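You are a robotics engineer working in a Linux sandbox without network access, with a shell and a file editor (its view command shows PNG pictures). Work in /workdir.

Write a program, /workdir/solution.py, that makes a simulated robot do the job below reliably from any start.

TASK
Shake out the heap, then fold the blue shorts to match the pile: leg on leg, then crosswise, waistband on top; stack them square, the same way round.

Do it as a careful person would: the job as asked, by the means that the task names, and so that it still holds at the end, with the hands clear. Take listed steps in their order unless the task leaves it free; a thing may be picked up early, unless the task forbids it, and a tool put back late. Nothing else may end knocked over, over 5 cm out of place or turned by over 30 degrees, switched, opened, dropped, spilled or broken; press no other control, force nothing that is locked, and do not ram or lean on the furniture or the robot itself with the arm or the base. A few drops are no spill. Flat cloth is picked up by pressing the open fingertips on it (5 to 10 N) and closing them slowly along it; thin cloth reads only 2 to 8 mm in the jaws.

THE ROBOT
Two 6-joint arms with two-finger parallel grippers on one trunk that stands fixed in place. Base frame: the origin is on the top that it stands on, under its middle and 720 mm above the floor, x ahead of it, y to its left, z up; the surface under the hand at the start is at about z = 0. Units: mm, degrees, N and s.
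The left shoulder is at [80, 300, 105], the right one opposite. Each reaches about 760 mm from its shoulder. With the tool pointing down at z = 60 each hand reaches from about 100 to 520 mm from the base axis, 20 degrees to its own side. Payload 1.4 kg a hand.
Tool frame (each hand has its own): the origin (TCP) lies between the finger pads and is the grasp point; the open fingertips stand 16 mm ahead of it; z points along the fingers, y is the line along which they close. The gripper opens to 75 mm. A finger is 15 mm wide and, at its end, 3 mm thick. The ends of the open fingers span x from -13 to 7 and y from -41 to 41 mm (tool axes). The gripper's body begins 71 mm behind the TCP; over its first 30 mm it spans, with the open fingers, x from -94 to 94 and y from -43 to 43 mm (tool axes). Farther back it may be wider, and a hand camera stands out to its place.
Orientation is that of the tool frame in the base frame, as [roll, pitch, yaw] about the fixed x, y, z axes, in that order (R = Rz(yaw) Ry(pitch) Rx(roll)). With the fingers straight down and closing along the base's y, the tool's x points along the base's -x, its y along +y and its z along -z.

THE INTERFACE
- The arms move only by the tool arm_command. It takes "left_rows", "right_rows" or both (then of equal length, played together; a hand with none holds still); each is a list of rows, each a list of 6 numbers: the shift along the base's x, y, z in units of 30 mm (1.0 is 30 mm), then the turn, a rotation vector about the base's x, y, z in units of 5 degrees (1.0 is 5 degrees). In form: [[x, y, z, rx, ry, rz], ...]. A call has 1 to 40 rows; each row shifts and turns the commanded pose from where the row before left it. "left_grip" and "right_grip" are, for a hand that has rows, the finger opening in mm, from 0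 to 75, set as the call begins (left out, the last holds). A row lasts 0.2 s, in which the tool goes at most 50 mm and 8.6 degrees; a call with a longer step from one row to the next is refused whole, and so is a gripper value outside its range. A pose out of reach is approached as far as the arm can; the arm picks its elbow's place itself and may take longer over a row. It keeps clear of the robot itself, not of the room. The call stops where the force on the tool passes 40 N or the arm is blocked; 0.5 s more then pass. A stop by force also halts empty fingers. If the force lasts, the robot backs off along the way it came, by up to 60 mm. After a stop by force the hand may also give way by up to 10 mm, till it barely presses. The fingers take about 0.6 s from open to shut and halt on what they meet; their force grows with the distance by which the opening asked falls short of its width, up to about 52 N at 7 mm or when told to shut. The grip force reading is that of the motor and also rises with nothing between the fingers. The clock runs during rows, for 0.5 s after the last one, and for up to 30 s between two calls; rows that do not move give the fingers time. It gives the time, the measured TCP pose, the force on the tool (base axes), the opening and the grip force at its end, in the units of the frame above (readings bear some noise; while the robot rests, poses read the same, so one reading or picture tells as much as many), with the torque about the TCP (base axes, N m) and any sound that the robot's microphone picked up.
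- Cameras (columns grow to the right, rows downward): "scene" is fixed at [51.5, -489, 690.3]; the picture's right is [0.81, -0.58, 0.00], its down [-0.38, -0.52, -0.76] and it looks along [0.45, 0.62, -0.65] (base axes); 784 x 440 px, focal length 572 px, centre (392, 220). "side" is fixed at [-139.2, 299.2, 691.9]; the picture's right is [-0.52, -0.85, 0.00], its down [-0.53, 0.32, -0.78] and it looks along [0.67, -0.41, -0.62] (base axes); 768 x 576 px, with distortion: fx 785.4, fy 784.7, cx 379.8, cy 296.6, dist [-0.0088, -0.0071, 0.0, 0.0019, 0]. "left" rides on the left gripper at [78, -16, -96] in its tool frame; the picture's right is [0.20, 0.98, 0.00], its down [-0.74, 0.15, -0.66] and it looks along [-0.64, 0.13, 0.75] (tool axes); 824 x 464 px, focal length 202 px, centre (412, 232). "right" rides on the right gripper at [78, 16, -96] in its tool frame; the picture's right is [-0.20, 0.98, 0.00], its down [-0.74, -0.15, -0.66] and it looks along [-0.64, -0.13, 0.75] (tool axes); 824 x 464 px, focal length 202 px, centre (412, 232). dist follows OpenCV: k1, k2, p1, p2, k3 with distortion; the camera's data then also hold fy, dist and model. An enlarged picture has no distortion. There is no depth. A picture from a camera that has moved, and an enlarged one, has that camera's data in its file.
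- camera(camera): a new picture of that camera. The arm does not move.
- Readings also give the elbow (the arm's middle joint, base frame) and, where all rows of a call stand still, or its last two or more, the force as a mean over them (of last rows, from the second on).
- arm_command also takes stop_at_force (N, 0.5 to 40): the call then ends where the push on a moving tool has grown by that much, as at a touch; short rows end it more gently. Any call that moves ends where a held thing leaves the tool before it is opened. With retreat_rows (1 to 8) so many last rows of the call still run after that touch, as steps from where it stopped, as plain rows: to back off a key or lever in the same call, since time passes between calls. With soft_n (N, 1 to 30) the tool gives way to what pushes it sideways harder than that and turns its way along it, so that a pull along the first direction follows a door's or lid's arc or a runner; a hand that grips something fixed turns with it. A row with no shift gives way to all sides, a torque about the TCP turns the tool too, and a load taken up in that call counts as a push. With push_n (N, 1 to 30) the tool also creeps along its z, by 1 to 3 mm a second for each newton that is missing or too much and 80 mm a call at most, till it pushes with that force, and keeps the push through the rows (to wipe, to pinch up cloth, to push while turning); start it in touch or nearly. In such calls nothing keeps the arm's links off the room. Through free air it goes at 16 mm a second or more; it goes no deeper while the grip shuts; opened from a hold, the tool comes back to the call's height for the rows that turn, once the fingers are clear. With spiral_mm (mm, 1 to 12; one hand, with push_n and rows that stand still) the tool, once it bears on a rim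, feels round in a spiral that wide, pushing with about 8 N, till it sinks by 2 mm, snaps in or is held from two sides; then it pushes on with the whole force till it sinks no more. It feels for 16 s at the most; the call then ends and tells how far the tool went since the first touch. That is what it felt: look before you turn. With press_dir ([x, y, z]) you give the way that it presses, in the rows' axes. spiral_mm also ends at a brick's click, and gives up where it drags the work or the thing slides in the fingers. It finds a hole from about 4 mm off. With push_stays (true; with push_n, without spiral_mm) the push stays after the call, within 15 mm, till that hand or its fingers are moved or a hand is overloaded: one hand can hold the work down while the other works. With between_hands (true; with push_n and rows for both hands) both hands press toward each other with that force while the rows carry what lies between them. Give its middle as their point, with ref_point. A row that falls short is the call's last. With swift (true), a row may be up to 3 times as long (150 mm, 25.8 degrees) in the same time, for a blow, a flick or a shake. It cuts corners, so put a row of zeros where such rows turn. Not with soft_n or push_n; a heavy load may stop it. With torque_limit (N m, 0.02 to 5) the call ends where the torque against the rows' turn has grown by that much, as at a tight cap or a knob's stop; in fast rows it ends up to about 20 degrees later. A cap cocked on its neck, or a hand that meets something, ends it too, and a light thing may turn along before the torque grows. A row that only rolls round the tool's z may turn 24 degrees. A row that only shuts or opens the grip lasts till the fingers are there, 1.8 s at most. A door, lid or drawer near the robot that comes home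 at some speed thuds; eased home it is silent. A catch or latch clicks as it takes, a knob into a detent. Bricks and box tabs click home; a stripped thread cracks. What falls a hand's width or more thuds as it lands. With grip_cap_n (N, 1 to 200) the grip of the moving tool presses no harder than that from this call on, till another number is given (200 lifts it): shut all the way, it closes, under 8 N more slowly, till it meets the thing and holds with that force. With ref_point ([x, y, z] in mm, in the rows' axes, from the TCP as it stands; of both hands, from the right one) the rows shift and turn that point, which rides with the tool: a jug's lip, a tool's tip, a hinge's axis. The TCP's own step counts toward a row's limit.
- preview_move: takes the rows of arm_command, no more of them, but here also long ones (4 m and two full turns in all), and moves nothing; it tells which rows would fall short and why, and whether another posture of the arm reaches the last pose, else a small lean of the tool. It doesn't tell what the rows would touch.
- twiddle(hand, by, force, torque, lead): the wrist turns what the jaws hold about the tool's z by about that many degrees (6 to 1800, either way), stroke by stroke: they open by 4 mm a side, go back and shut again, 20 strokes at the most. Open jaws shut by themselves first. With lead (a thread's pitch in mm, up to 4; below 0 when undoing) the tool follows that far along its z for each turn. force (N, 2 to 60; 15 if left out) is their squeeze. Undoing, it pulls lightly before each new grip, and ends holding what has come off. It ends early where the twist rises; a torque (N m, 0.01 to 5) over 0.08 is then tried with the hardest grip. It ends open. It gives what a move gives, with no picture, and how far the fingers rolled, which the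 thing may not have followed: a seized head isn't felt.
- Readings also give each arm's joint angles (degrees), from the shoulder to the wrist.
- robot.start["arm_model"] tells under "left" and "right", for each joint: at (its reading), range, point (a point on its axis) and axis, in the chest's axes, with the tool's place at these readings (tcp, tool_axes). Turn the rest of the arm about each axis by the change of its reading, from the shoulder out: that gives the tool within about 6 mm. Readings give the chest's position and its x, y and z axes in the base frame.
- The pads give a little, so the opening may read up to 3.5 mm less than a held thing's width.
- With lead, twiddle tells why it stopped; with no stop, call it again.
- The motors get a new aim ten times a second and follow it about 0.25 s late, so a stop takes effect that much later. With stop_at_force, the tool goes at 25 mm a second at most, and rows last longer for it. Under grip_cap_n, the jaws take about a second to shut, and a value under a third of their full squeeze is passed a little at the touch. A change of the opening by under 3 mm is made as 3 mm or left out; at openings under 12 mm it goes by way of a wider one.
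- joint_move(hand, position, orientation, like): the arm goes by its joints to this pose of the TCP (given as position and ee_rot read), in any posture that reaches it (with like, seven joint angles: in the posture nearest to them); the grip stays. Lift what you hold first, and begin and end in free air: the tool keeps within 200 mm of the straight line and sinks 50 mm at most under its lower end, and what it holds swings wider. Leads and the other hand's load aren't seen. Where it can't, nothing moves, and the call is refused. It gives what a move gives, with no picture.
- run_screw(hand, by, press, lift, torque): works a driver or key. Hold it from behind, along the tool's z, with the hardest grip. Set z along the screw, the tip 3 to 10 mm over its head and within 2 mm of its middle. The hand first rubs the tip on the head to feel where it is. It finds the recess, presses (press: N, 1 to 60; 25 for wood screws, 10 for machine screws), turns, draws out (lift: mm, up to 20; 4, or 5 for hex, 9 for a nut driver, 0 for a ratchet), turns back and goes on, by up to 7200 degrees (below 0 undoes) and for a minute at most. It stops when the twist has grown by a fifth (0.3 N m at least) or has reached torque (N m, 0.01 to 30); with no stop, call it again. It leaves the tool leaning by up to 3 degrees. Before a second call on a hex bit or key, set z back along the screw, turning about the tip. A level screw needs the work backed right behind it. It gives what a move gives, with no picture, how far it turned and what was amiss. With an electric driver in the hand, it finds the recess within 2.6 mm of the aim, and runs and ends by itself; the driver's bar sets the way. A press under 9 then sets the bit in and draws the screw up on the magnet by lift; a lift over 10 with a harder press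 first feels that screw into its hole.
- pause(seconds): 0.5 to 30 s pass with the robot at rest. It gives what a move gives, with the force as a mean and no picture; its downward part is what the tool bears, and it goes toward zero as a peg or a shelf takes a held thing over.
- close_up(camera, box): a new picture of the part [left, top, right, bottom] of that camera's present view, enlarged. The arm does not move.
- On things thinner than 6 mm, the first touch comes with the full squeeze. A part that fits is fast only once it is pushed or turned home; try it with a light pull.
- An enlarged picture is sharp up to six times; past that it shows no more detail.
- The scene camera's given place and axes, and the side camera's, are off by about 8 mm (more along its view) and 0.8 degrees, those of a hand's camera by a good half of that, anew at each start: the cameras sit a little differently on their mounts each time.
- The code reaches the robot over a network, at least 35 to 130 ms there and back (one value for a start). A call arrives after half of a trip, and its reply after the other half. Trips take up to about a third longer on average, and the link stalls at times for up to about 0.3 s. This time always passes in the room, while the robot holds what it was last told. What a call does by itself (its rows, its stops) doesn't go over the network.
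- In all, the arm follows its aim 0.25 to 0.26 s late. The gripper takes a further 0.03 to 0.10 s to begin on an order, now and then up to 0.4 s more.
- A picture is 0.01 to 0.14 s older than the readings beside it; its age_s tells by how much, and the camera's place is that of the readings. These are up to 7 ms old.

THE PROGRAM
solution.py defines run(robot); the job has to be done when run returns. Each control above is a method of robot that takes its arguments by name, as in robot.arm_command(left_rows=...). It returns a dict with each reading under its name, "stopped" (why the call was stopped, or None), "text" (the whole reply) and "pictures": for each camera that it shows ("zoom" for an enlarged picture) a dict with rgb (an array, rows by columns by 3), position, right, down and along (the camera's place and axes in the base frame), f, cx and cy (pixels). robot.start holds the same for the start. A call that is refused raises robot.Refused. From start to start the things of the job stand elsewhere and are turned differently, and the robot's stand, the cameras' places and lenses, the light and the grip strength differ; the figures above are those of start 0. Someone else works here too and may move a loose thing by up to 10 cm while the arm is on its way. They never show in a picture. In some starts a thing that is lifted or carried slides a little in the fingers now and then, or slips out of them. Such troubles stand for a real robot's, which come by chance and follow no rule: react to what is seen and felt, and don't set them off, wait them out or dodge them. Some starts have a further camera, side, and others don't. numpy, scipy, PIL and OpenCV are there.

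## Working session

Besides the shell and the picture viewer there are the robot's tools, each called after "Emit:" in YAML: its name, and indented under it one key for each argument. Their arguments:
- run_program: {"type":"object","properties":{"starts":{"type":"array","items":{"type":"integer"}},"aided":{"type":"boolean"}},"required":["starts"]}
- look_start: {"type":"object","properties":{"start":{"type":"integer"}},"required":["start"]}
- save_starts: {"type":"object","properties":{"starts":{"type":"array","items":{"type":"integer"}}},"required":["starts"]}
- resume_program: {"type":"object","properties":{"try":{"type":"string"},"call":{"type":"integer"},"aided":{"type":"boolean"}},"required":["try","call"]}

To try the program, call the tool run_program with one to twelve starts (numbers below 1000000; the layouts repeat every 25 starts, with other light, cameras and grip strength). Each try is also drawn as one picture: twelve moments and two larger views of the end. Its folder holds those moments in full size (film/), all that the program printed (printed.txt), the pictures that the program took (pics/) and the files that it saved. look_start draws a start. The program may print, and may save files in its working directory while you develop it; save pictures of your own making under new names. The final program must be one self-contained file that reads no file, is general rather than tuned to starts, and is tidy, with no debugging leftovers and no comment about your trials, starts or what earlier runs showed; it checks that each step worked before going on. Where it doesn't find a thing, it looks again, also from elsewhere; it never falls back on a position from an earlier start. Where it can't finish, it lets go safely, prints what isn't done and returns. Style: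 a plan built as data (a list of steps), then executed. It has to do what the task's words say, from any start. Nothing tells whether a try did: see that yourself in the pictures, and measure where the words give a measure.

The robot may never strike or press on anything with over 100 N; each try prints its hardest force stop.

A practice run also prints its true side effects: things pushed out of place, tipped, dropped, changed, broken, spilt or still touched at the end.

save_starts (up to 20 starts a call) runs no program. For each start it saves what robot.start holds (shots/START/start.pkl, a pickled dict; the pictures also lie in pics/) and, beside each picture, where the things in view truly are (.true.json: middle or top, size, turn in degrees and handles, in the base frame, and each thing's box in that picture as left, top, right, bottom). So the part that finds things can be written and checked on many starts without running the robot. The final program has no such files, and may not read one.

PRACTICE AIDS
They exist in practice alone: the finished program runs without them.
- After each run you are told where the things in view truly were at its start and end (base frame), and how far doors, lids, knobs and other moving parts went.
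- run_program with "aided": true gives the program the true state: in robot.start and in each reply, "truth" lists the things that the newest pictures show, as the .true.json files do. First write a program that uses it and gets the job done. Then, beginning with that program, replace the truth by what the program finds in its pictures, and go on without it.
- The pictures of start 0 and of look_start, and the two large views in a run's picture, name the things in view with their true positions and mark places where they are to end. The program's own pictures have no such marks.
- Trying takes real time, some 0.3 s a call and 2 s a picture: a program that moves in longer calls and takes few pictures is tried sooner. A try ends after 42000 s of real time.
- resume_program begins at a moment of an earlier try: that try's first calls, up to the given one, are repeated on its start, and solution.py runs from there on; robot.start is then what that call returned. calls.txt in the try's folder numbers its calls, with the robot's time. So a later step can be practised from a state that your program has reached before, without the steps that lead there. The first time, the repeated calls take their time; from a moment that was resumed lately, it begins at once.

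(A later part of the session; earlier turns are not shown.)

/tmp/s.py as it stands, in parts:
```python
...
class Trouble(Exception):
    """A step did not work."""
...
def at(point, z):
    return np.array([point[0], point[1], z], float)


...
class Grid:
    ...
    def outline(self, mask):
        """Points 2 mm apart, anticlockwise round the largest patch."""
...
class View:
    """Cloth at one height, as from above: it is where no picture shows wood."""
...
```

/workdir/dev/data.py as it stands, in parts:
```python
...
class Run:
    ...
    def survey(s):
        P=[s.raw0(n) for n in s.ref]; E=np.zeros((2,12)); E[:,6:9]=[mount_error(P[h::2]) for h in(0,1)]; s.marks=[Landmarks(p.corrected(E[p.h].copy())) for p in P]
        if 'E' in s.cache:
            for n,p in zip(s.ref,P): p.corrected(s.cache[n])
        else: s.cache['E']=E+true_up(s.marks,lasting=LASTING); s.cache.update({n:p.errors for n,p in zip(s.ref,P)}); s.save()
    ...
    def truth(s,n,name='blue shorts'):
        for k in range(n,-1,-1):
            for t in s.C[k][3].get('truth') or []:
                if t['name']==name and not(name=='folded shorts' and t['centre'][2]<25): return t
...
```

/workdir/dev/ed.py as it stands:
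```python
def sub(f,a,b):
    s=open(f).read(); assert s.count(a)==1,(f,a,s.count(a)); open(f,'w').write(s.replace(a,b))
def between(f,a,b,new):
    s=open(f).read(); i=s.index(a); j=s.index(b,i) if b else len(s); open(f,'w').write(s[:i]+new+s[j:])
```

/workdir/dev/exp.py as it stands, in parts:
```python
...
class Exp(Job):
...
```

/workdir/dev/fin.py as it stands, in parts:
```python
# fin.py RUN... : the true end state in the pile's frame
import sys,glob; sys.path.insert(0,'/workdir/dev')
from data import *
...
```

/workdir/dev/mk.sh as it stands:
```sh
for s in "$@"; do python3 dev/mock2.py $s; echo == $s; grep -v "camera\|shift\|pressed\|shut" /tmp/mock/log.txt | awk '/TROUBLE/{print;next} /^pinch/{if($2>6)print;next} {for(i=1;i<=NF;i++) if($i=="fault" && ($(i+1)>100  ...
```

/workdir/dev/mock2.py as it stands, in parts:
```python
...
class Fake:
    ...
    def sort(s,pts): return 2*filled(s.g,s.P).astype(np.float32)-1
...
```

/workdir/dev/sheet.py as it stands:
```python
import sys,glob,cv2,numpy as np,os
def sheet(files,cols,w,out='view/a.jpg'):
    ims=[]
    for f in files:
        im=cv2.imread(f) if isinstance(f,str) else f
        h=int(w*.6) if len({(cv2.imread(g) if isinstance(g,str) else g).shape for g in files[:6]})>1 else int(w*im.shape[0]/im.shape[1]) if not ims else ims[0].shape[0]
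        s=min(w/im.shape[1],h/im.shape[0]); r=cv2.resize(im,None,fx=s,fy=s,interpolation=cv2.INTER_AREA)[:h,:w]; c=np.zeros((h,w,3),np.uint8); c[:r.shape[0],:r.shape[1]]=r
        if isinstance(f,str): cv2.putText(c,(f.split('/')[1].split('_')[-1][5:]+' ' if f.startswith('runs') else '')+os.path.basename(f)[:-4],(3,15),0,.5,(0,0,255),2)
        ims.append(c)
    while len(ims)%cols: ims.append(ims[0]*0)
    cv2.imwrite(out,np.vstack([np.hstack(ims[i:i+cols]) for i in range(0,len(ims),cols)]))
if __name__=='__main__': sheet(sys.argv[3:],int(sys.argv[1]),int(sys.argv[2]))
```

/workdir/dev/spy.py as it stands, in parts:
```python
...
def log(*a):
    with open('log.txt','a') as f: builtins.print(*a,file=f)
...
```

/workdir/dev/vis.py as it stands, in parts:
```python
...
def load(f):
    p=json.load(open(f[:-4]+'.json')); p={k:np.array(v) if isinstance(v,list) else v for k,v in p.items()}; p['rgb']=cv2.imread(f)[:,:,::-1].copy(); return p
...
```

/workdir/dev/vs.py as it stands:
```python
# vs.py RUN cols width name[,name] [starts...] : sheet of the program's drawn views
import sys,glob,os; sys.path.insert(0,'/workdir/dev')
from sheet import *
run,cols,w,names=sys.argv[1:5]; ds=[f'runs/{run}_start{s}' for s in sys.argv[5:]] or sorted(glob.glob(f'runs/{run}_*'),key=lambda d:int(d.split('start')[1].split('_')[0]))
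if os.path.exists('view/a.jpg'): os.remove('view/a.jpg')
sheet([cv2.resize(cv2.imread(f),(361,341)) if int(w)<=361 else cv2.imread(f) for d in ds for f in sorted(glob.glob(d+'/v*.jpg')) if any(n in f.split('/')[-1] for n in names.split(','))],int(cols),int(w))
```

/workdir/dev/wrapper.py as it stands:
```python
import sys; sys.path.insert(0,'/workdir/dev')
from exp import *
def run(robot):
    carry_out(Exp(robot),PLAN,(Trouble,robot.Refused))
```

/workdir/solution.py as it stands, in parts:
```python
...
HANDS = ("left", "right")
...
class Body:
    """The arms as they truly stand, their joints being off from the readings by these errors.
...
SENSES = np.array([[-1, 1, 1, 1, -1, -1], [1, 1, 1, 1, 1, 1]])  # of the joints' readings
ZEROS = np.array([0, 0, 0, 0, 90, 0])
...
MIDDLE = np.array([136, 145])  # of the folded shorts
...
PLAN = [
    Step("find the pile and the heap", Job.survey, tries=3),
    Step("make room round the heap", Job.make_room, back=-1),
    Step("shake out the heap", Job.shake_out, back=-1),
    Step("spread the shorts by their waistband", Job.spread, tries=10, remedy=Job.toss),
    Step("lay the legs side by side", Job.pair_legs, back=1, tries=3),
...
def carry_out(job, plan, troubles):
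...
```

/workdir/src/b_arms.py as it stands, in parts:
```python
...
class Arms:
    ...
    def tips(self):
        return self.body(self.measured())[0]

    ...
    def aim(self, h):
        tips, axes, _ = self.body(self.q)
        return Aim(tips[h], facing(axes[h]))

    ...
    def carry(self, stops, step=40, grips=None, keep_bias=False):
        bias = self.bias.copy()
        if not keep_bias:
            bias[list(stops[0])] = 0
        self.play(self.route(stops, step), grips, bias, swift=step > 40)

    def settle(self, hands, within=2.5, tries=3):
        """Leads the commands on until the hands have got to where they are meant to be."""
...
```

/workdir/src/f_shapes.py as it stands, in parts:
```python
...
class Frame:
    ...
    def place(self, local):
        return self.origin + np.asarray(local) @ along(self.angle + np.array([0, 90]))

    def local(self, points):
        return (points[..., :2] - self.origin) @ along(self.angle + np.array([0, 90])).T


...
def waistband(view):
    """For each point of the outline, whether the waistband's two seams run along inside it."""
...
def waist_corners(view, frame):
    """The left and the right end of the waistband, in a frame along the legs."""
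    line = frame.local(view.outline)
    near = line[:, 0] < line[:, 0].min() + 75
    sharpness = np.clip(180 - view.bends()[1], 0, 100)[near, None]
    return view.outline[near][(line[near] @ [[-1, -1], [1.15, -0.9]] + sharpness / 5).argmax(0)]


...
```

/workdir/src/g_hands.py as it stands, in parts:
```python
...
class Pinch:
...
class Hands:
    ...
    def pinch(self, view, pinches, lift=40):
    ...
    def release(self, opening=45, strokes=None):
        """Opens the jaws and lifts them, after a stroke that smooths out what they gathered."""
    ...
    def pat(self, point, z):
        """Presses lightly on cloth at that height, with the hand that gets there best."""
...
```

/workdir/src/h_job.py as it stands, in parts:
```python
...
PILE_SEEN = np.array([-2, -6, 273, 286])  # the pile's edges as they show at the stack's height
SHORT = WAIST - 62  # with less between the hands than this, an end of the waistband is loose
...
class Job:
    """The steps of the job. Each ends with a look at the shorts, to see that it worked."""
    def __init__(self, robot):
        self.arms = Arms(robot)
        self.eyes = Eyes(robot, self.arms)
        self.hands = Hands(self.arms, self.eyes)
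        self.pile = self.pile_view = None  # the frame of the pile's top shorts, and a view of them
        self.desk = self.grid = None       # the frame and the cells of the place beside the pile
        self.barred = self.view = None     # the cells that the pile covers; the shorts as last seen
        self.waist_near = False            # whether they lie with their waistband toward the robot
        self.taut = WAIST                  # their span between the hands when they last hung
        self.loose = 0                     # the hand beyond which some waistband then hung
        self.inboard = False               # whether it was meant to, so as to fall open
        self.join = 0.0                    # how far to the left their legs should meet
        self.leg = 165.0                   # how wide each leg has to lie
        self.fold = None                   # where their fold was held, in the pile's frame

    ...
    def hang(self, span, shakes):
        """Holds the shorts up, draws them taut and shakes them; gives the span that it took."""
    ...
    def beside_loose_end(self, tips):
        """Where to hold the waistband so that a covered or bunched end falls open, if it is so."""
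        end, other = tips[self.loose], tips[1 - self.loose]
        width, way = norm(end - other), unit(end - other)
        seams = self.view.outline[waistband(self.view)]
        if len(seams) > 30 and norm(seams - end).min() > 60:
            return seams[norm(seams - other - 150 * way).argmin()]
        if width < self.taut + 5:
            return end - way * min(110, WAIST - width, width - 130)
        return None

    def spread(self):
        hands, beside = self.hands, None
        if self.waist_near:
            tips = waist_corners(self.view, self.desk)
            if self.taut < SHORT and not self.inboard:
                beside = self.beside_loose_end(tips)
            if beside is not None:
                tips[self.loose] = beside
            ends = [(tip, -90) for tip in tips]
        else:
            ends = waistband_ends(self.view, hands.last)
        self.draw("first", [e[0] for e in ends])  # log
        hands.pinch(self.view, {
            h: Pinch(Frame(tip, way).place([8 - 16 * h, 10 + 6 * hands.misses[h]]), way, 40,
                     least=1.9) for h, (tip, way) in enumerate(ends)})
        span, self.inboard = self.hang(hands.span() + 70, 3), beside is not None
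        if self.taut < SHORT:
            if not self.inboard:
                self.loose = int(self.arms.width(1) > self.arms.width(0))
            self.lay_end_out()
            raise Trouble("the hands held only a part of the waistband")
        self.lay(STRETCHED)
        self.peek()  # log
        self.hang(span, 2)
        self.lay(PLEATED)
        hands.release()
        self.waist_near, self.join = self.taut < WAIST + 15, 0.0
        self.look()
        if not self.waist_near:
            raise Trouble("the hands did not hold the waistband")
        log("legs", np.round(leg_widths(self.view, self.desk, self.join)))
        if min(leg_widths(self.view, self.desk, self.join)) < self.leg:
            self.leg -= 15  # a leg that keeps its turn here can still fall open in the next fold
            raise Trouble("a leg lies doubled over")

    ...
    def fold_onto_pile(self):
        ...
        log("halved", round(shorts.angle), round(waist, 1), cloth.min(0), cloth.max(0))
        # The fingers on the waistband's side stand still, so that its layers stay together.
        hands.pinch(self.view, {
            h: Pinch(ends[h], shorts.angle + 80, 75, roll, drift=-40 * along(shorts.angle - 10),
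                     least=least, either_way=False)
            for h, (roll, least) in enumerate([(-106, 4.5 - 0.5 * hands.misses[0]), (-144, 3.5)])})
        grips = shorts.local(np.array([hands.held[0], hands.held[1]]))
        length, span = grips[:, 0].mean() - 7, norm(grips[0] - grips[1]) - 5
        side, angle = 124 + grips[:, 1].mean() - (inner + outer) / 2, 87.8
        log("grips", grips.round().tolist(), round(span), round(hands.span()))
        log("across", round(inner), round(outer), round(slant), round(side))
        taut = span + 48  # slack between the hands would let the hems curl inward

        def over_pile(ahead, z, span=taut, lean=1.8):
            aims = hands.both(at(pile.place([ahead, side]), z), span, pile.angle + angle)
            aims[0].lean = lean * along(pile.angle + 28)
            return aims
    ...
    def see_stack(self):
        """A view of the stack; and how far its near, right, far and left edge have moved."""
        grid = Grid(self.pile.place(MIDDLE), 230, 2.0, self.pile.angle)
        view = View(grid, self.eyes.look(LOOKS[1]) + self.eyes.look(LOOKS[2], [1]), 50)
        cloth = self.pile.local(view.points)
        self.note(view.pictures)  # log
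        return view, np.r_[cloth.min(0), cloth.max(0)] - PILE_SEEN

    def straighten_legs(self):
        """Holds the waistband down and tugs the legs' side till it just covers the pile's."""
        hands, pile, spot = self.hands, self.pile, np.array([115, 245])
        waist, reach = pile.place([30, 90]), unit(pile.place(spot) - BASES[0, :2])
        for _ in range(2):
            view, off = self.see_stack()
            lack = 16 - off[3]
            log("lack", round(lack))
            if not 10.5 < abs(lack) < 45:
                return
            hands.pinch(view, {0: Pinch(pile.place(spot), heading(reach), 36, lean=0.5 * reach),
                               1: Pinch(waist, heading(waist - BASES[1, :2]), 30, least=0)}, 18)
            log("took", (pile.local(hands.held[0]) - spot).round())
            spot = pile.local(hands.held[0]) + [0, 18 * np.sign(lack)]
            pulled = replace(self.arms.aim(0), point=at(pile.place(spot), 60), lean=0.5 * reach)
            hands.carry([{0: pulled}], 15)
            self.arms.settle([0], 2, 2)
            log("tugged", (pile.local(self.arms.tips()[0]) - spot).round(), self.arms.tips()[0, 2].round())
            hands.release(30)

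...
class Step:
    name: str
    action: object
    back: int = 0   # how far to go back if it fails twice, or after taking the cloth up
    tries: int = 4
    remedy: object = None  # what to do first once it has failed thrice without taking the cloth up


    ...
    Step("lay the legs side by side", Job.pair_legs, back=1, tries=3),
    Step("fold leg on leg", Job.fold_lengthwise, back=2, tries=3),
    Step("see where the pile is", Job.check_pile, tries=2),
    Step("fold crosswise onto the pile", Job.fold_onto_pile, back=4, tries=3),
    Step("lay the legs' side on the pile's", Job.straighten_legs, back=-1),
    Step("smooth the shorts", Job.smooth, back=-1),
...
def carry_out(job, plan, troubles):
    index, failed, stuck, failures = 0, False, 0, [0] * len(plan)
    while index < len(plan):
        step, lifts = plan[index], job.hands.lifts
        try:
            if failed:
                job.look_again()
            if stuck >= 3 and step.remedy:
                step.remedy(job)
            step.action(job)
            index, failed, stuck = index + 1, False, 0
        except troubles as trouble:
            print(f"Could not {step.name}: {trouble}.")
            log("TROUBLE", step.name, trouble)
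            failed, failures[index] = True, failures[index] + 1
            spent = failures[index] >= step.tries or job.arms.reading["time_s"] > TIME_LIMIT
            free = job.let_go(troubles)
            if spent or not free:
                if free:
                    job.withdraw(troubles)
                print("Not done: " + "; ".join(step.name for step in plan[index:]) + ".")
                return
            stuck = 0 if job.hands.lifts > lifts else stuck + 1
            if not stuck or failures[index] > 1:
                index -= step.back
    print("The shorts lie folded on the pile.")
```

View /workdir/view/a.jpg

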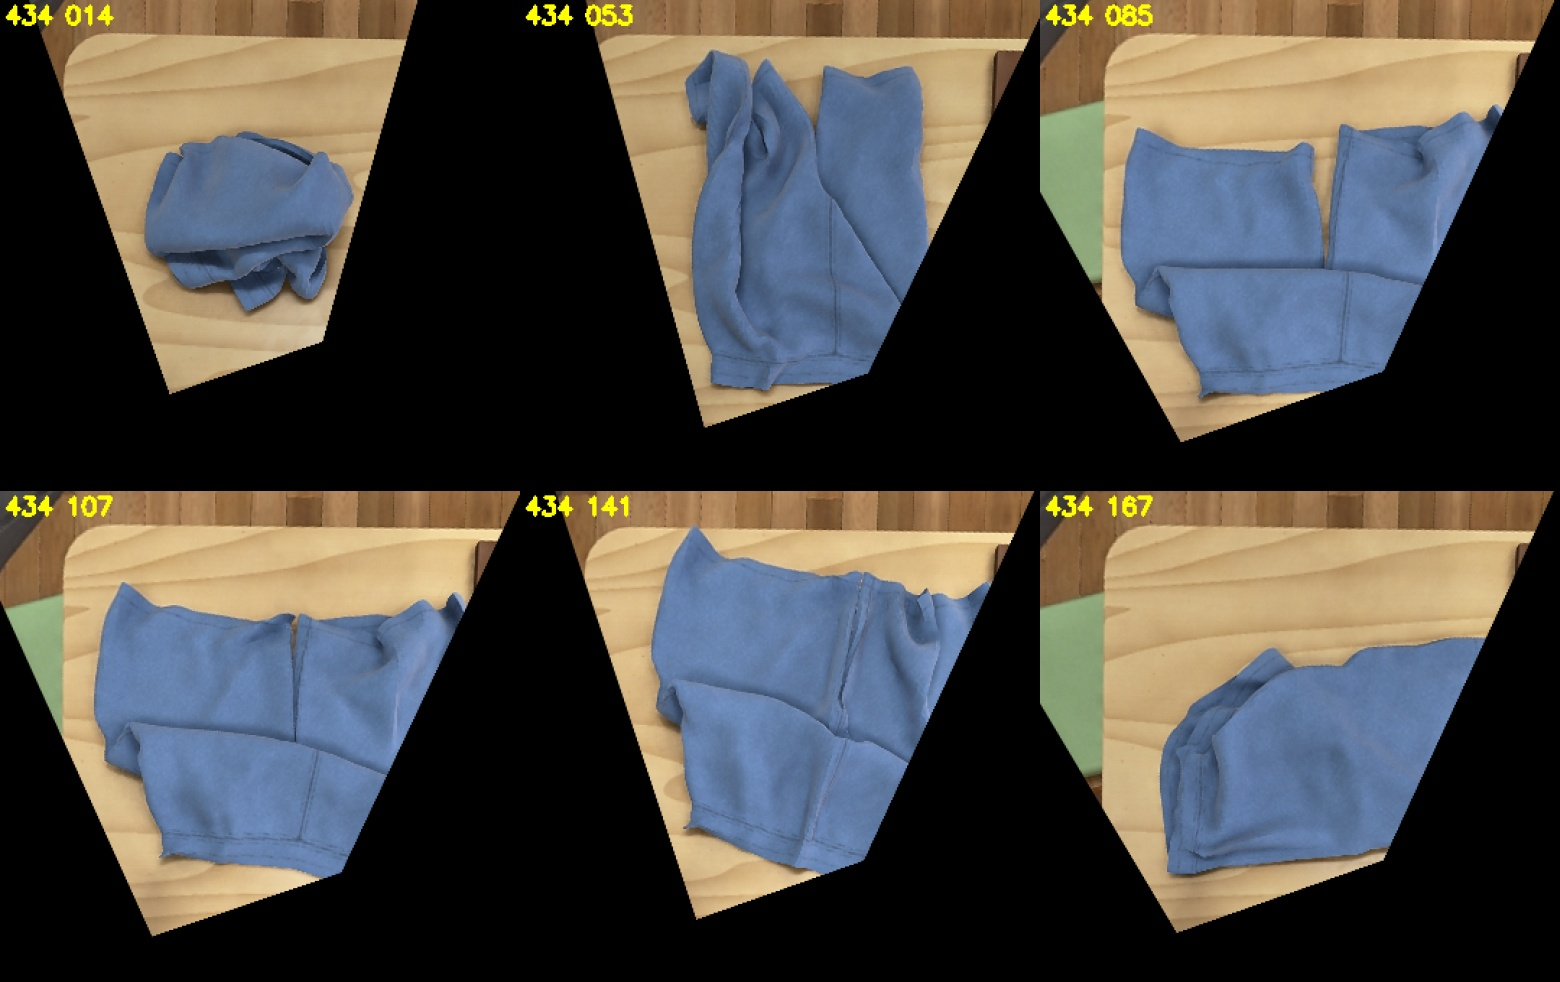

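```bash
cd /workdir; cat > /tmp/e.py <<'E'
import sys; sys.path.insert(0,'/workdir/dev')
from ed import *
J='src/h_job.py'
sub(J,'''    tries: int = 4
''','''    tries: int = 4
    spare: int = 1  # how many failures that leave the cloth lying may be made good on the spot
''')
sub(J,"# how far to go back if it fails twice, or after taking the cloth up","# how far to go back if it fails")
sub(J,"if not stuck or failures[index] > 1:","if not stuck or failures[index] > step.spare:")
sub(J,"Job.fold_lengthwise, back=2, tries=3)","Job.fold_lengthwise, back=2, spare=0)")
sub(J,'''        self.join = 0.0                    #''','''        self.caught = False                # whether a leg lies over that end of it
        self.join = 0.0                    #''')
sub(J,'''        seams = self.view.outline[waistband(self.view)]
        if len(seams) > 30 and''','''        seams = self.view.outline[waistband(self.view)]
        if self.caught:
            return end - 130 * way
        if len(seams) > 30 and''')
sub(J,"            if self.taut < SHORT and not self.inboard:","            if self.caught or self.taut < SHORT and not self.inboard:")
sub(J,'''        span, self.inboard = self.hang(hands.span() + 70, 3), beside is not None
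''','''        self.inboard, self.caught = beside is not None, False
        span = self.hang(hands.span() + 70, 3)
''')
sub(J,'''        log("legs", np.round''','''        lengths = leg_lengths(self.view, self.desk)
        log("lengths", np.round(lengths))
        if min(lengths) < max(262, max(lengths) - 90):
            self.loose, self.caught = int(np.argmin(lengths)), True
            raise Trouble("a leg lies over the waistband")
        log("legs", np.round''')
sub(J,"side, angle = 124 +","side, angle = 127 +")
sub(J,'''    def straighten_legs(self):''','''    def straighten_waist(self):
        """Lifts the waistband back over the pile's if its end hangs over that."""
        hands, pile, view = self.hands, self.pile, self.see_stack()[0]
        cloth = pile.local(view.points)
        over = PILE_SEEN[1] - cloth[cloth[:, 0] < 110, 1].min()
        log("over", round(over))
        if over > 21:
            spot = pile.place([36, 90 - over])
            hands.pinch(view, {1: Pinch(spot, pile.angle, 36, least=3.0)}, 28)
            goal = pile.place(pile.local(hands.held[1]) + [-0.4 * over, over - 5])
            hands.carry([{1: replace(self.arms.aim(1), point=at(goal, z))} for z in (78, 56)], 15)
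            self.arms.settle([1], 2, 2)
            log("set", pile.local(hands.held[1]).round(), pile.local(self.arms.tips()[1]).round(), self.arms.tips()[1, 2].round())
            hands.release(36)
            hands.pat(goal, 50)

    def straighten_legs(self):''')
sub(J,'''    Step("lay the legs' side on''','''    Step("lay the waistband on the pile's", Job.straighten_waist, back=-1),
    Step("lay the legs' side on''')
open('src/f_shapes.py','a').write('''

def leg_lengths(view, frame):
    """How far from the waistband the left and the right leg end."""
    line = Frame(waist_corners(view, frame).mean(0), frame.angle).local(view.outline)
    line = line[(line[:, 0] > 120) & (abs(abs(line[:, 1]) - 110) < 50)]
    return [np.percentile(line[side * line[:, 1] > 0, 0], 50) for side in (1, -1)]
''')
E
python3 /tmp/e.py; cat dev/core.py; python3 - <<'E'
import pickle
V=pickle.load(open('/workdir/dev/views.pkl','rb')); print(type(V),len(V)); x=V[0] if isinstance(V,list) else next(iter(V.items())); print([type(a) if hasattr(a,'shape') else a for a in x] if not isinstance(x,dict) else x.keys())
E
```

```text
import glob as _g
from spy import log
for _f in sorted(_g.glob('/workdir/src/*.py')): exec(compile(open(_f).read(),_f,'exec'))
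<class 'list'> 293
dict_keys(['run', 's', 'n', 'k', 'outline', 'cloth', 'grid', 'oc', 'legs', 'wc', 'ih'])
```

Emit:
save_starts:
  starts: [428]

```text
shots/428: start.pkl, pics/000_scene.true.json, pics/000_right.true.json, pics/000_left.true.json, pics/000_side.true.json
```

```bash
cd /workdir; python3 - <<'E'
import sys,pickle; sys.path.insert(0,'/workdir/dev')
from data import *
V=pickle.load(open('/workdir/dev/views.pkl','rb'))
print(V[0]['k'],V[0]['legs'],V[0]['wc'],set(v['k'] for v in V))
out=[]
for v in V:
    if v['legs'] is None: continue
    w=View.__new__(View); w.outline=v['outline']; 
    try: L=leg_lengths(w,Frame(np.array([0,(w.outline[:,1].max()+w.outline[:,1].min())/2]),0))
    except Exception as e: print(v['run'],v['s'],v['k'],repr(e)); continue
    out.append((min(L)-max(262,max(L)-90),v['run'],v['s'],v['n'],v['k'],np.round(L),np.round(v['legs'])))
out.sort(key=lambda o:o[0]); print(len(out))
for o in out[:30]: print(round(o[0]),*o[1:])
E
```

```text
first (np.float64(139.1131380818474), np.float64(149.563548222725)) [[188.9 227.8]
 [188.2 -71.1]] {'half', 'pair', 'first', 'MI'}
43 376 first IndexError('index -1 is out of bounds for axis 0 with size 0')
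43 387 first IndexError('index -1 is out of bounds for axis 0 with size 0')
43 387 first IndexError('index -1 is out of bounds for axis 0 with size 0')
43 387 first IndexError('index -1 is out of bounds for axis 0 with size 0')
43 396 first IndexError('index -1 is out of bounds for axis 0 with size 0')
43 396 first IndexError('index -1 is out of bounds for axis 0 with size 0')
43 396 first IndexError('index -1 is out of bounds for axis 0 with size 0')
43 396 first IndexError('index -1 is out of bounds for axis 0 with size 0')
221
-121 37 338 144 first [166. 377.] [150.  48.]
-105 35 313 77 first [157. 209.] [243.  57.]
-105 35 313 77 first [157. 209.] [243.  57.]
-105 35 313 77 first [157. 209.] [243.  57.]
-105 35 313 77 first [157. 209.] [243.  57.]
-104 36 388 32 first [158. 200.] [ 31. 190.]
-104 36 388 32 first [158. 200.] [ 31. 190.]
-104 36 388 32 first [158. 200.] [ 31. 190.]
-104 36 388 32 first [158. 200.] [ 31. 190.]
-101 37 338 166 first [167. 357.] [137.  43.]
-100 36 363 32 first [162. 187.] [ 19. 207.]
-100 36 363 32 first [162. 187.] [ 19. 207.]
-100 36 363 32 first [162. 187.] [ 19. 207.]
-100 36 363 32 first [162. 187.] [ 19. 207.]
-97 42 387 178 first [251. 165.] [159.  59.]
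-72 43 396 327 first [190. 283.] [114. 122.]
-67 35 338 45 first [258. 195.] [ 10. 177.]
-67 36 352 42 first [195. 283.] [ 41. 159.]
-53 42 387 204 first [267. 409.] [194.  64.]
-45 37 366 43 first [419. 284.] [208. 152.]
-39 37 338 60 first [223. 346.] [ 40. 146.]
-35 37 338 81 first [260. 227.] [66. 22.]
-32 42 387 233 first [276. 399.] [ 99. 154.]
-29 43 396 176 first [233. 260.] [181.  78.]
-28 37 370 42 first [444. 326.] [139. 122.]
-27 42 387 301 first [294. 411.] [245. 163.]
-27 42 387 327 first [284. 400.] [168. 171.]
-27 42 387 327 first [284. 400.] [168. 171.]
-27 42 387 327 first [284. 400.] [168. 171.]
-25 36 355 43 first [420. 305.] [191. 149.]
```

```bash
cd /workdir; python3 - <<'E'
import sys,pickle; sys.path.insert(0,'/workdir/dev')
from data import *
V=pickle.load(open('/workdir/dev/views.pkl','rb'))
out=[]
for v in V:
    if v['k'] not in('MI','pair'): continue
    w=View.__new__(View); w.outline=v['outline']; 
    try: L=leg_lengths(w,Frame(np.array([0,(w.outline[:,1].max()+w.outline[:,1].min())/2]),0))
    except Exception as e: print(v['run'],v['s'],v['k'],repr(e)); continue
    out.append((min(L)-max(262,max(L)-90),v['run'],v['s'],v['n'],v['k'],np.round(L),np.round(v['legs'])))
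out.sort(key=lambda o:o[0]); print(len(out))
for o in out[:8]: print(round(o[0]),*o[1:])
E
cat > dev/t_waist.py <<'E'
import sys; sys.path.insert(0,'/workdir/dev')
from exp import *
def run(robot):
    job=Exp(robot); st=pickle.load(open(f'/workdir/shots/{START}/start.pkl','rb'))
    home=(np.delete(np.array([st[n+'_joint angles'] for n in HANDS]),2,axis=1)-ZEROS)*SENSES
    job.arms.planner.body=Body(home); job.arms.unsure={0,1}
    job.eyes.survey()
    t=job.r.truth['folded shorts']; F=Frame(np.array(t['centre'][:2]),t['yaw']-90); job.pile=Frame(F.place(-MIDDLE),F.angle)
    job.arms.planner.bumps[2:]=[(job.pile.place(MIDDLE),180,45)]; job.fold=np.array([[255,235],[255,35.]])
    carry_out(job,PLAN[-4:],(Trouble,robot.Refused))
START=428
E
cp dev/t_waist.py solution.py; sed -n 120,138p runs/044_start428/calls.txt
```

```text
99
-15 36 359 89 pair [247. 317.] [184. 274.]
18 36 359 106 MI [280. 316.] [251. 265.]
24 37 366 69 MI [286. 310.] [233. 273.]
27 43 395 71 MI [289. 315.] [198. 268.]
29 42 392 70 MI [291. 323.] [242. 284.]
35 37 367 116 MI [297. 326.] [285. 277.]
36 42 391 71 MI [298. 330.] [221. 275.]
37 43 380 71 MI [299. 326.] [254. 266.]
120 208.0 s camera
121 208.1 s camera
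122 209.3 s arm_command
123 210.2 s arm_command
124 211.0 s arm_command
125 212.7 s arm_command
126 215.3 s arm_command
127 216.7 s arm_command
128 217.5 s arm_command
129 218.7 s arm_command
130 220.0 s arm_command
131 220.8 s arm_command
132 221.6 s arm_command
133 222.6 s arm_command
134 224.0 s arm_command
135 227.5 s arm_command
136 228.3 s arm_command
137 228.4 s camera
138 228.5 s camera
```

Emit:
resume_program:
  try: "044_start428"
  call: 136
  aided: true

```text
start 428: the program ran to its end; ended at 341 s after 88 calls; force stops 0; side effects: none; picture: runs/046_start428/film.png
truly, at the start (base frame, mm): blue shorts middle [431.0, 189.0, 34.0], its own corners (two of the hem, then the upper outer ends) [[478.0, 188.0, 1.0], [443.0, 313.0, 1.0], [342.0, 291.0, 5.0], [345.0, 141.0, 2.0]], the middle of its top edge [396.0, 259.0, 1.0], 18% lying open; folded shorts middle [391.0, -302.0, 34.0], turned 87.0 degrees; folded shorts middle [411.0, -306.0, 18.0], turned 84.0 degrees; clothes board middle [395.0, -306.0, 5.0], turned 85.0 degrees; clay pot middle [400.0, -730.0, 43.0], turned 90.0 degrees
truly, at the end (base frame, mm): blue shorts middle [402.0, -332.0, 53.0], its own corners (two of the hem, then the upper outer ends) [[345.0, -164.0, 44.0], [388.0, -168.0, 43.0], [257.0, -309.0, 65.0], [271.0, -306.0, 46.0]], the middle of its top edge [265.0, -461.0, 52.0], 29% lying open; folded shorts middle [391.0, -303.0, 34.0], turned 86.0 degrees; folded shorts middle [411.0, -306.0, 18.0], turned 84.0 degrees; clothes board middle [395.0, -306.0, 5.0], turned 85.0 degrees
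truly, parts that move: table gas stove cartridge cover turns from 0 (shut) to 110 (open) degrees: -0 at the start, -0 to -0 on the way, -0 at the end
Could not have the stack square: an edge of the shorts lies 27 mm from the pile's.
Not done: have the stack square.
```

```bash
cd /workdir; ls -d runs/04[56]*; D=runs/046_start428; grep -v "^#" $D/log.txt | sed 's/array//g; s/  */ /g' | cut -c1-200; python3 dev/vs.py 046 4 400 end
```

```text
runs/046_start428
adrift 0 [0.8 0.7]
anchor 0 [0.5 0.6]
adrift 1 [0.5 0.6]
anchor 1 [0.3 0.4]
survey [0.64, 0.63, 0.7, 0.81, 0.73, 0.77]
agree [np.float64(0.81), np.float64(0.83)]
agree [np.float64(0.8)]
end [[94, 273, 44], [122, 279, 44], [11, 117, 68], [21, 126, 48], [36, -38, 54]] quad [[88, 284], [34, -42], [264, -1], [271, 262]] 87.0 pile [0. 0.] 0 [391.0, -302.0]
over 35
pinch 0.0 [[30.0, -10.0, 80.0, 80.0, 0.0, 0.0], [-17.0, 7.0, 112.0, 64.0, 0.0, -16.0]] {1: (([ 286., -387., 47.]), -3, -3)}
offs [[2.0, -0.0, 0.0]]
TRY 7 {1: (3.0, 36, 8.0, ([-0.1, -0.1, 0.5]))}
set [36. 55.] [23. 83.] 56.0
agree [np.float64(0.8), np.float64(0.84)]
agree [np.float64(0.79)]
end [[93, 273, 44], [122, 279, 44], [4, 129, 67], [17, 134, 48], [17, -12, 54]] quad [[82, 278], [22, -23], [261, -1], [270, 262]] 86.0 pile [0. 0.] 0 [391.0, -302.0]
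lack 17
pinch 0.0 [[-58.0, 60.0, 30.0, 58.0, 2.0, -0.0], [-12.0, 5.0, 114.0, 65.0, 0.0, -1.0]] {0: (([ 375., -201., 47.]), -58, -58), 1: (([ 282., -351., 47.]), -13, -13)}
offs [[2.0, -1.0, -8.0], [1.0, -1.0, -1.0]]
TRY 7 {0: (1.5, 36, 1.9, ([-2. , 8. , 2.9])), 1: (0, 30, 30.4, ([-0.6, -1.1, 0.5]))}
took [-2. 8.]
tugged [0. 3.] 64.0
agree [np.float64(0.81), np.float64(0.85)]
agree [np.float64(0.79)]
end [[80, 280, 44], [124, 279, 43], [3, 129, 66], [17, 134, 47], [21, -21, 52]] quad [[83, 298], [26, -30], [257, 2], [268, 265]] 87.0 pile [0. 1.] 1 [391.0, -303.0]
lack 3
agree [np.float64(0.81), np.float64(0.82)]
agree [np.float64(0.8)]
end [[80, 280, 44], [124, 279, 43], [3, 130, 65], [17, 134, 46], [21, -21, 52]] quad [[82, 297], [25, -29], [259, 4], [269, 266]] 83.0 pile [0. 1.] 1 [391.0, -303.0]
edges [ -6. -27. 5. 13.]
TROUBLE have the stack square an edge of the shorts lies 27 mm from the pile's
```

View /workdir/view/a.jpg

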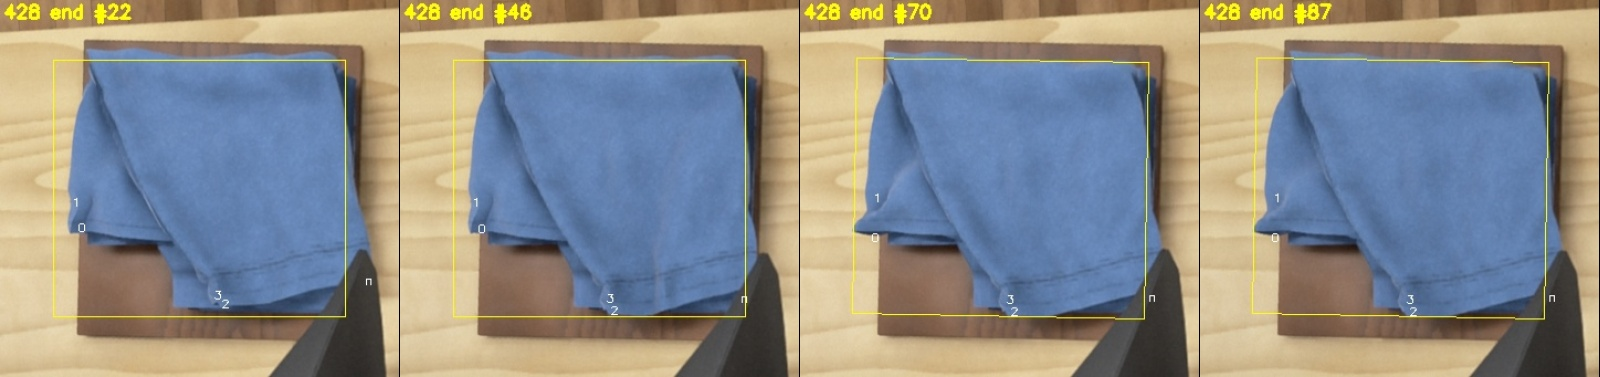

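```bash
cd /workdir; python3 - <<'E'
import sys; sys.path.insert(0,'/workdir/dev')
from ed import *
J='src/h_job.py'
sub(J,"if over > 21:","if over > 18:")
sub(J,"[-0.4 * over, over - 5]","[-0.4 * over, over + 6]")
E
cp dev/wrapper.py solution.py; sh dev/mk.sh 0 7 2>&1 | tail; grep -E "^(placed|over|lengths|TROUBLE|edges)" /tmp/mock/log.txt
```

```text
The shorts lie folded on the pile.
== 0
pinch 13.1 [[-31.0, 41.0, 74.0, 48.0, -9.0, -27.0], [68.0, 21.0, 109.0, 29.0, 34.0, 57.0]] {0: (array([475.,  61.,   0.]), 0, -2), 1: (array([276.,  48.,   0.]), 0, 5)}
The shorts lie folded on the pile.
== 7
pinch 15.0 [[-40.0, 41.0, 74.0, 47.0, -13.0, -36.0], [65.0, 11.0, 119.0, 36.0, 24.0, 58.0]] {0: (array([439.,  -1.,   0.]), 0, -3), 1: (array([241., -13.,   0.]), 0, 3)}
lengths [310. 310.]
overlap 1.0
placed 2 [[222.0, 227.0], [214.0, 25.0]] [66. 66.]
over -5
edges [0 0 0 5]
```

Emit:
run_program:
  starts: [435,436,437,439,440,441,442,443,444,445,446,427]
  aided: true

```text
start 435: the program ran to its end; ended at 294 s after 195 calls; force stops 0; side effects: none; picture: runs/047_start435/film.png
truly, at the start (base frame, mm): blue shorts middle [437.0, 148.0, 34.0], its own corners (two of the hem, then the upper outer ends) [[476.0, 123.0, 1.0], [512.0, 248.0, 1.0], [414.0, 283.0, 5.0], [339.0, 153.0, 2.0]], the middle of its top edge [443.0, 226.0, 1.0], 18% lying open; folded shorts middle [450.0, -295.0, 34.0], turned 93.0 degrees; folded shorts middle [469.0, -293.0, 18.0], turned 90.0 degrees; clothes board middle [454.0, -298.0, 5.0], turned 92.0 degrees
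truly, at the end (base frame, mm): blue shorts middle [461.0, -311.0, 55.0], its own corners (two of the hem, then the upper outer ends) [[405.0, -166.0, 62.0], [452.0, -135.0, 39.0], [315.0, -305.0, 63.0], [337.0, -322.0, 46.0]], the middle of its top edge [342.0, -454.0, 58.0], 31% lying open; table gas stove middle [80.0, -720.0, 50.0], turned -90.0 degrees; folded shorts middle [450.0, -295.0, 34.0], turned 93.0 degrees; folded shorts middle [469.0, -293.0, 18.0], turned 90.0 degrees; clothes board middle [454.0, -298.0, 5.0], turned 92.0 degrees; clay pot middle [450.0, -780.0, 43.0], turned 90.0 degrees
The shorts lie folded on the pile.

start 436: the program ran to its end; ended at 272 s after 168 calls; force stops 0; side effects: none; picture: runs/047_start436/film.png
truly, at the start (base frame, mm): blue shorts middle [462.0, 167.0, 34.0], its own corners (two of the hem, then the upper outer ends) [[508.0, 167.0, 1.0], [471.0, 292.0, 1.0], [369.0, 267.0, 5.0], [377.0, 117.0, 2.0]], the middle of its top edge [425.0, 236.0, 1.0], 18% lying open; folded shorts middle [388.0, -271.0, 34.0], turned 94.0 degrees; folded shorts middle [407.0, -270.0, 18.0], turned 91.0 degrees; clothes board middle [393.0, -274.0, 5.0], turned 93.0 degrees; clay pot middle [400.0, -730.0, 43.0], turned 90.0 degrees
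truly, at the end (base frame, mm): blue shorts middle [408.0, -284.0, 54.0], its own corners (two of the hem, then the upper outer ends) [[299.0, -136.0, 45.0], [396.0, -145.0, 44.0], [265.0, -272.0, 58.0], [285.0, -244.0, 43.0]], the middle of its top edge [276.0, -414.0, 45.0], 30% lying open; clay pot middle [400.0, -730.0, 43.0], turned 90.0 degrees; folded shorts middle [388.0, -271.0, 34.0], turned 94.0 degrees; folded shorts middle [407.0, -270.0, 18.0], turned 91.0 degrees; table gas stove middle [30.0, -670.0, 50.0], turned -90.0 degrees; clothes board middle [393.0, -274.0, 5.0], turned 93.0 degrees
The shorts lie folded on the pile.

start 437: the program ran to its end; ended at 235 s after 146 calls; force stops 0; side effects: none; picture: runs/047_start437/film.png
truly, at the start (base frame, mm): blue shorts middle [421.0, 96.0, 34.0], its own corners (two of the hem, then the upper outer ends) [[467.0, 92.0, 1.0], [442.0, 219.0, 1.0], [338.0, 205.0, 5.0], [332.0, 55.0, 2.0]], the middle of its top edge [391.0, 168.0, 1.0], 18% lying open; folded shorts middle [447.0, -342.0, 34.0], turned 94.0 degrees; folded shorts middle [465.0, -340.0, 18.0], turned 91.0 degrees; clothes board middle [451.0, -345.0, 5.0], turned 92.0 degrees
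truly, at the end (base frame, mm): blue shorts middle [458.0, -352.0, 52.0], its own corners (two of the hem, then the upper outer ends) [[370.0, -195.0, 53.0], [430.0, -203.0, 44.0], [315.0, -315.0, 69.0], [328.0, -325.0, 52.0]], the middle of its top edge [320.0, -490.0, 53.0], 31% lying open; folded shorts middle [447.0, -342.0, 34.0], turned 94.0 degrees; folded shorts middle [466.0, -340.0, 18.0], turned 91.0 degrees; clothes board middle [451.0, -345.0, 5.0], turned 92.0 degrees
Could not have the stack square: an edge of the shorts lies 37 mm from the pile's.
Not done: have the stack square.

start 439: the program ran to its end; ended at 298 s after 171 calls; force stops 0; side effects: none; picture: runs/047_start439/film.png
truly, at the start (base frame, mm): blue shorts middle [396.0, 134.0, 34.0], its own corners (two of the hem, then the upper outer ends) [[442.0, 141.0, 1.0], [385.0, 258.0, 1.0], [289.0, 218.0, 5.0], [320.0, 72.0, 2.0]], the middle of its top edge [348.0, 196.0, 1.0], 18% lying open; folded shorts middle [346.0, -314.0, 34.0], turned 92.0 degrees; folded shorts middle [365.0, -311.0, 18.0], turned 89.0 degrees; clothes board middle [350.0, -318.0, 5.0], turned 90.0 degrees
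truly, at the end (base frame, mm): blue shorts middle [356.0, -332.0, 54.0], its own corners (two of the hem, then the upper outer ends) [[302.0, -172.0, 47.0], [362.0, -196.0, 44.0], [203.0, -301.0, 56.0], [242.0, -306.0, 44.0]], the middle of its top edge [212.0, -467.0, 49.0], 30% lying open; folded shorts middle [346.0, -314.0, 34.0], turned 92.0 degrees; folded shorts middle [365.0, -311.0, 18.0], turned 89.0 degrees; clothes board middle [350.0, -318.0, 5.0], turned 90.0 degrees; clay pot middle [350.0, -780.0, 43.0], turned 90.0 degrees
Could not spread the shorts by their waistband: a leg lies doubled over.
The shorts lie folded on the pile.

start 440: the program ran to its end; ended at 304 s after 191 calls; force stops 0; side effects: none; picture: runs/047_start440/film.png
truly, at the start (base frame, mm): blue shorts middle [388.0, 185.0, 34.0], its own corners (two of the hem, then the upper outer ends) [[435.0, 182.0, 1.0], [406.0, 309.0, 1.0], [304.0, 292.0, 5.0], [300.0, 142.0, 2.0]], the middle of its top edge [357.0, 257.0, 1.0], 18% lying open; folded shorts middle [334.0, -343.0, 34.0], turned 92.0 degrees; folded shorts middle [354.0, -340.0, 18.0], turned 89.0 degrees; clothes board middle [339.0, -347.0, 5.0], turned 90.0 degrees
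truly, at the end (base frame, mm): blue shorts middle [345.0, -356.0, 53.0], its own corners (two of the hem, then the upper outer ends) [[261.0, -196.0, 48.0], [314.0, -233.0, 44.0], [200.0, -325.0, 58.0], [207.0, -300.0, 54.0]], the middle of its top edge [206.0, -476.0, 48.0], 29% lying open; folded shorts middle [335.0, -343.0, 34.0], turned 92.0 degrees; folded shorts middle [354.0, -340.0, 18.0], turned 89.0 degrees; clothes board middle [339.0, -347.0, 5.0], turned 90.0 degrees; clay pot middle [350.0, -780.0, 43.0], turned 90.0 degrees
Could not spread the shorts by their waistband: a leg lies doubled over.
The shorts lie folded on the pile.

start 441: the program ran to its end; ended at 242 s after 147 calls; force stops 0; side effects: none; picture: runs/047_start441/film.png
truly, at the start (base frame, mm): blue shorts middle [384.0, 216.0, 34.0], its own corners (two of the hem, then the upper outer ends) [[428.0, 201.0, 1.0], [433.0, 331.0, 1.0], [329.0, 340.0, 5.0], [288.0, 196.0, 2.0]], the middle of its top edge [371.0, 293.0, 1.0], 18% lying open; folded shorts middle [394.0, -256.0, 34.0], turned 95.0 degrees; folded shorts middle [413.0, -255.0, 18.0], turned 92.0 degrees; clothes board middle [399.0, -259.0, 5.0], turned 93.0 degrees; clay pot middle [400.0, -730.0, 43.0], turned 90.0 degrees
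truly, at the end (base frame, mm): blue shorts middle [406.0, -268.0, 53.0], its own corners (two of the hem, then the upper outer ends) [[336.0, -114.0, 44.0], [375.0, -119.0, 44.0], [263.0, -259.0, 72.0], [253.0, -251.0, 47.0]], the middle of its top edge [287.0, -413.0, 58.0], 30% lying open; clay pot middle [400.0, -730.0, 43.0], turned 90.0 degrees; table gas stove middle [30.0, -670.0, 50.0], turned -90.0 degrees; folded shorts middle [394.0, -256.0, 34.0], turned 95.0 degrees; folded shorts middle [413.0, -255.0, 18.0], turned 92.0 degrees
truly, parts that move: table gas stove cartridge cover turns from 0 (shut) to 110 (open) degrees: -0 at the start, -0 to -0 on the way, -0 at the end
The shorts lie folded on the pile.

start 442: the program ran to its end; ended at 295 s after 194 calls; force stops 0; side effects: none; picture: runs/047_start442/film.png
truly, at the start (base frame, mm): blue shorts middle [395.0, 225.0, 34.0], its own corners (two of the hem, then the upper outer ends) [[438.0, 207.0, 1.0], [449.0, 337.0, 1.0], [346.0, 352.0, 5.0], [298.0, 210.0, 2.0]], the middle of its top edge [386.0, 302.0, 1.0], 18% lying open; folded shorts middle [387.0, -245.0, 34.0], turned 88.0 degrees; folded shorts middle [408.0, -246.0, 18.0], turned 85.0 degrees; clothes board middle [391.0, -248.0, 5.0], turned 87.0 degrees; clay pot middle [400.0, -730.0, 43.0], turned 90.0 degrees
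truly, at the end (base frame, mm): blue shorts middle [398.0, -263.0, 52.0], its own corners (two of the hem, then the upper outer ends) [[316.0, -100.0, 53.0], [391.0, -97.0, 43.0], [235.0, -228.0, 63.0], [280.0, -248.0, 45.0]], the middle of its top edge [242.0, -390.0, 49.0], 32% lying open; clay pot middle [400.0, -730.0, 43.0], turned 90.0 degrees; table gas stove middle [30.0, -670.0, 50.0], turned -90.0 degrees; folded shorts middle [388.0, -245.0, 34.0], turned 88.0 degrees; folded shorts middle [408.0, -246.0, 18.0], turned 85.0 degrees
truly, parts that move: table gas stove cartridge cover turns from 0 (shut) to 110 (open) degrees: -0 at the start, -0 to -0 on the way, -0 at the end
The shorts lie folded on the pile.

start 443: the program ran to its end; ended at 251 s after 146 calls; force stops 0; side effects: none; picture: runs/047_start443/film.png
truly, at the start (base frame, mm): blue shorts middle [425.0, 208.0, 34.0], its own corners (two of the hem, then the upper outer ends) [[471.0, 199.0, 1.0], [456.0, 328.0, 1.0], [352.0, 322.0, 5.0], [333.0, 174.0, 2.0]], the middle of its top edge [401.0, 282.0, 1.0], 18% lying open; folded shorts middle [349.0, -272.0, 34.0], turned 94.0 degrees; folded shorts middle [368.0, -271.0, 18.0], turned 91.0 degrees; clothes board middle [353.0, -276.0, 5.0], turned 93.0 degrees; clay pot middle [350.0, -680.0, 43.0], turned 90.0 degrees
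truly, at the end (base frame, mm): blue shorts middle [364.0, -289.0, 55.0], its own corners (two of the hem, then the upper outer ends) [[285.0, -154.0, 44.0], [343.0, -135.0, 44.0], [220.0, -258.0, 53.0], [235.0, -266.0, 48.0]], the middle of its top edge [242.0, -421.0, 56.0], 28% lying open; clay pot middle [350.0, -680.0, 43.0], turned 90.0 degrees; folded shorts middle [349.0, -272.0, 34.0], turned 94.0 degrees; folded shorts middle [368.0, -271.0, 18.0], turned 91.0 degrees; table gas stove middle [-20.0, -620.0, 50.0], turned -90.0 degrees; clothes board middle [354.0, -276.0, 5.0], turned 93.0 degrees
truly, parts that move: table gas stove cartridge cover turns from 0 (shut) to 110 (open) degrees: -0 at the start, -0 to -0 on the way, -0 at the end
The shorts lie folded on the pile.

start 444: the program ran to its end; ended at 378 s after 216 calls; force stops 0; side effects: none; picture: runs/047_start444/film.png
truly, at the start (base frame, mm): blue shorts middle [337.0, 128.0, 34.0], its own corners (two of the hem, then the upper outer ends) [[374.0, 100.0, 1.0], [417.0, 223.0, 1.0], [321.0, 263.0, 5.0], [239.0, 137.0, 2.0]], the middle of its top edge [347.0, 205.0, 1.0], 18% lying open; folded shorts middle [338.0, -340.0, 34.0], turned 87.0 degrees; folded shorts middle [358.0, -343.0, 18.0], turned 84.0 degrees; clothes board middle [341.0, -344.0, 5.0], turned 86.0 degrees
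truly, at the end (base frame, mm): blue shorts middle [350.0, -369.0, 53.0], its own corners (two of the hem, then the upper outer ends) [[304.0, -209.0, 44.0], [349.0, -228.0, 44.0], [210.0, -321.0, 55.0], [221.0, -336.0, 43.0]], the middle of its top edge [207.0, -487.0, 48.0], 30% lying open; folded shorts middle [338.0, -340.0, 34.0], turned 87.0 degrees; folded shorts middle [358.0, -343.0, 18.0], turned 84.0 degrees; clothes board middle [342.0, -344.0, 5.0], turned 86.0 degrees; clay pot middle [350.0, -780.0, 43.0], turned 90.0 degrees
Could not spread the shorts by their waistband: a leg lies doubled over.
Could not spread the shorts by their waistband: a leg lies doubled over.
The shorts lie folded on the pile.

start 445: the program ran to its end; ended at 300 s after 208 calls; force stops 0; side effects: none; picture: runs/047_start445/film.png
truly, at the start (base frame, mm): blue shorts middle [472.0, 200.0, 34.0], its own corners (two of the hem, then the upper outer ends) [[517.0, 189.0, 1.0], [510.0, 319.0, 1.0], [406.0, 319.0, 5.0], [378.0, 172.0, 2.0]], the middle of its top edge [452.0, 276.0, 1.0], 18% lying open; folded shorts middle [394.0, -249.0, 34.0], turned 89.0 degrees; folded shorts middle [414.0, -249.0, 18.0], turned 87.0 degrees; clothes board middle [398.0, -253.0, 5.0], turned 88.0 degrees; clay pot middle [400.0, -730.0, 43.0], turned 90.0 degrees
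truly, at the end (base frame, mm): blue shorts middle [402.0, -265.0, 52.0], its own corners (two of the hem, then the upper outer ends) [[325.0, -102.0, 54.0], [380.0, -127.0, 44.0], [253.0, -222.0, 70.0], [264.0, -212.0, 48.0]], the middle of its top edge [253.0, -387.0, 53.0], 30% lying open; clay pot middle [400.0, -730.0, 43.0], turned 90.0 degrees; table gas stove middle [30.0, -670.0, 50.0], turned -90.0 degrees; folded shorts middle [394.0, -249.0, 34.0], turned 89.0 degrees; folded shorts middle [414.0, -249.0, 18.0], turned 87.0 degrees
truly, parts that move: table gas stove cartridge cover turns from 0 (shut) to 110 (open) degrees: -0 at the start, -0 to -0 on the way, -0 at the end
The shorts lie folded on the pile.

start 446: the program ran to its end; ended at 316 s after 203 calls; force stops 0; side effects: none; picture: runs/047_start446/film.png
truly, at the start (base frame, mm): blue shorts middle [369.0, 210.0, 34.0], its own corners (two of the hem, then the upper outer ends) [[415.0, 201.0, 1.0], [402.0, 331.0, 1.0], [298.0, 327.0, 5.0], [276.0, 178.0, 2.0]], the middle of its top edge [346.0, 285.0, 1.0], 18% lying open; folded shorts middle [300.0, -274.0, 34.0], turned 91.0 degrees; folded shorts middle [319.0, -271.0, 18.0], turned 89.0 degrees; clothes board middle [304.0, -278.0, 5.0], turned 90.0 degrees
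truly, at the end (base frame, mm): blue shorts middle [296.0, -284.0, 53.0], its own corners (two of the hem, then the upper outer ends) [[203.0, -148.0, 46.0], [263.0, -112.0, 42.0], [159.0, -242.0, 76.0], [185.0, -247.0, 48.0]], the middle of its top edge [162.0, -399.0, 59.0], 30% lying open; folded shorts middle [299.0, -275.0, 34.0], turned 91.0 degrees; folded shorts middle [319.0, -271.0, 18.0], turned 89.0 degrees; clothes board middle [304.0, -278.0, 5.0], turned 90.0 degrees
Could not have the stack square: an edge of the shorts lies 27 mm from the pile's.
Not done: have the stack square.

start 427: the program ran to its end; ended at 256 s after 166 calls; force stops 0; side effects: none; picture: runs/047_start427/film.png
truly, at the start (base frame, mm): blue shorts middle [334.0, 230.0, 34.0], its own corners (two of the hem, then the upper outer ends) [[379.0, 217.0, 1.0], [376.0, 347.0, 1.0], [272.0, 351.0, 5.0], [239.0, 205.0, 2.0]], the middle of its top edge [317.0, 306.0, 1.0], 18% lying open; folded shorts middle [357.0, -284.0, 34.0], turned 90.0 degrees; folded shorts middle [376.0, -281.0, 18.0], turned 88.0 degrees; clothes board middle [361.0, -287.0, 5.0], turned 89.0 degrees; clay pot middle [350.0, -680.0, 43.0], turned 90.0 degrees
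truly, at the end (base frame, mm): blue shorts middle [367.0, -296.0, 56.0], its own corners (two of the hem, then the upper outer ends) [[317.0, -134.0, 44.0], [373.0, -154.0, 44.0], [201.0, -274.0, 58.0], [249.0, -277.0, 44.0]], the middle of its top edge [226.0, -403.0, 57.0], 29% lying open; clay pot middle [350.0, -680.0, 43.0], turned 90.0 degrees; folded shorts middle [357.0, -284.0, 34.0], turned 90.0 degrees; folded shorts middle [376.0, -281.0, 18.0], turned 88.0 degrees; clothes board middle [361.0, -287.0, 5.0], turned 89.0 degrees; table gas stove middle [-20.0, -620.0, 50.0], turned -90.0 degrees
The shorts lie folded on the pile.
```

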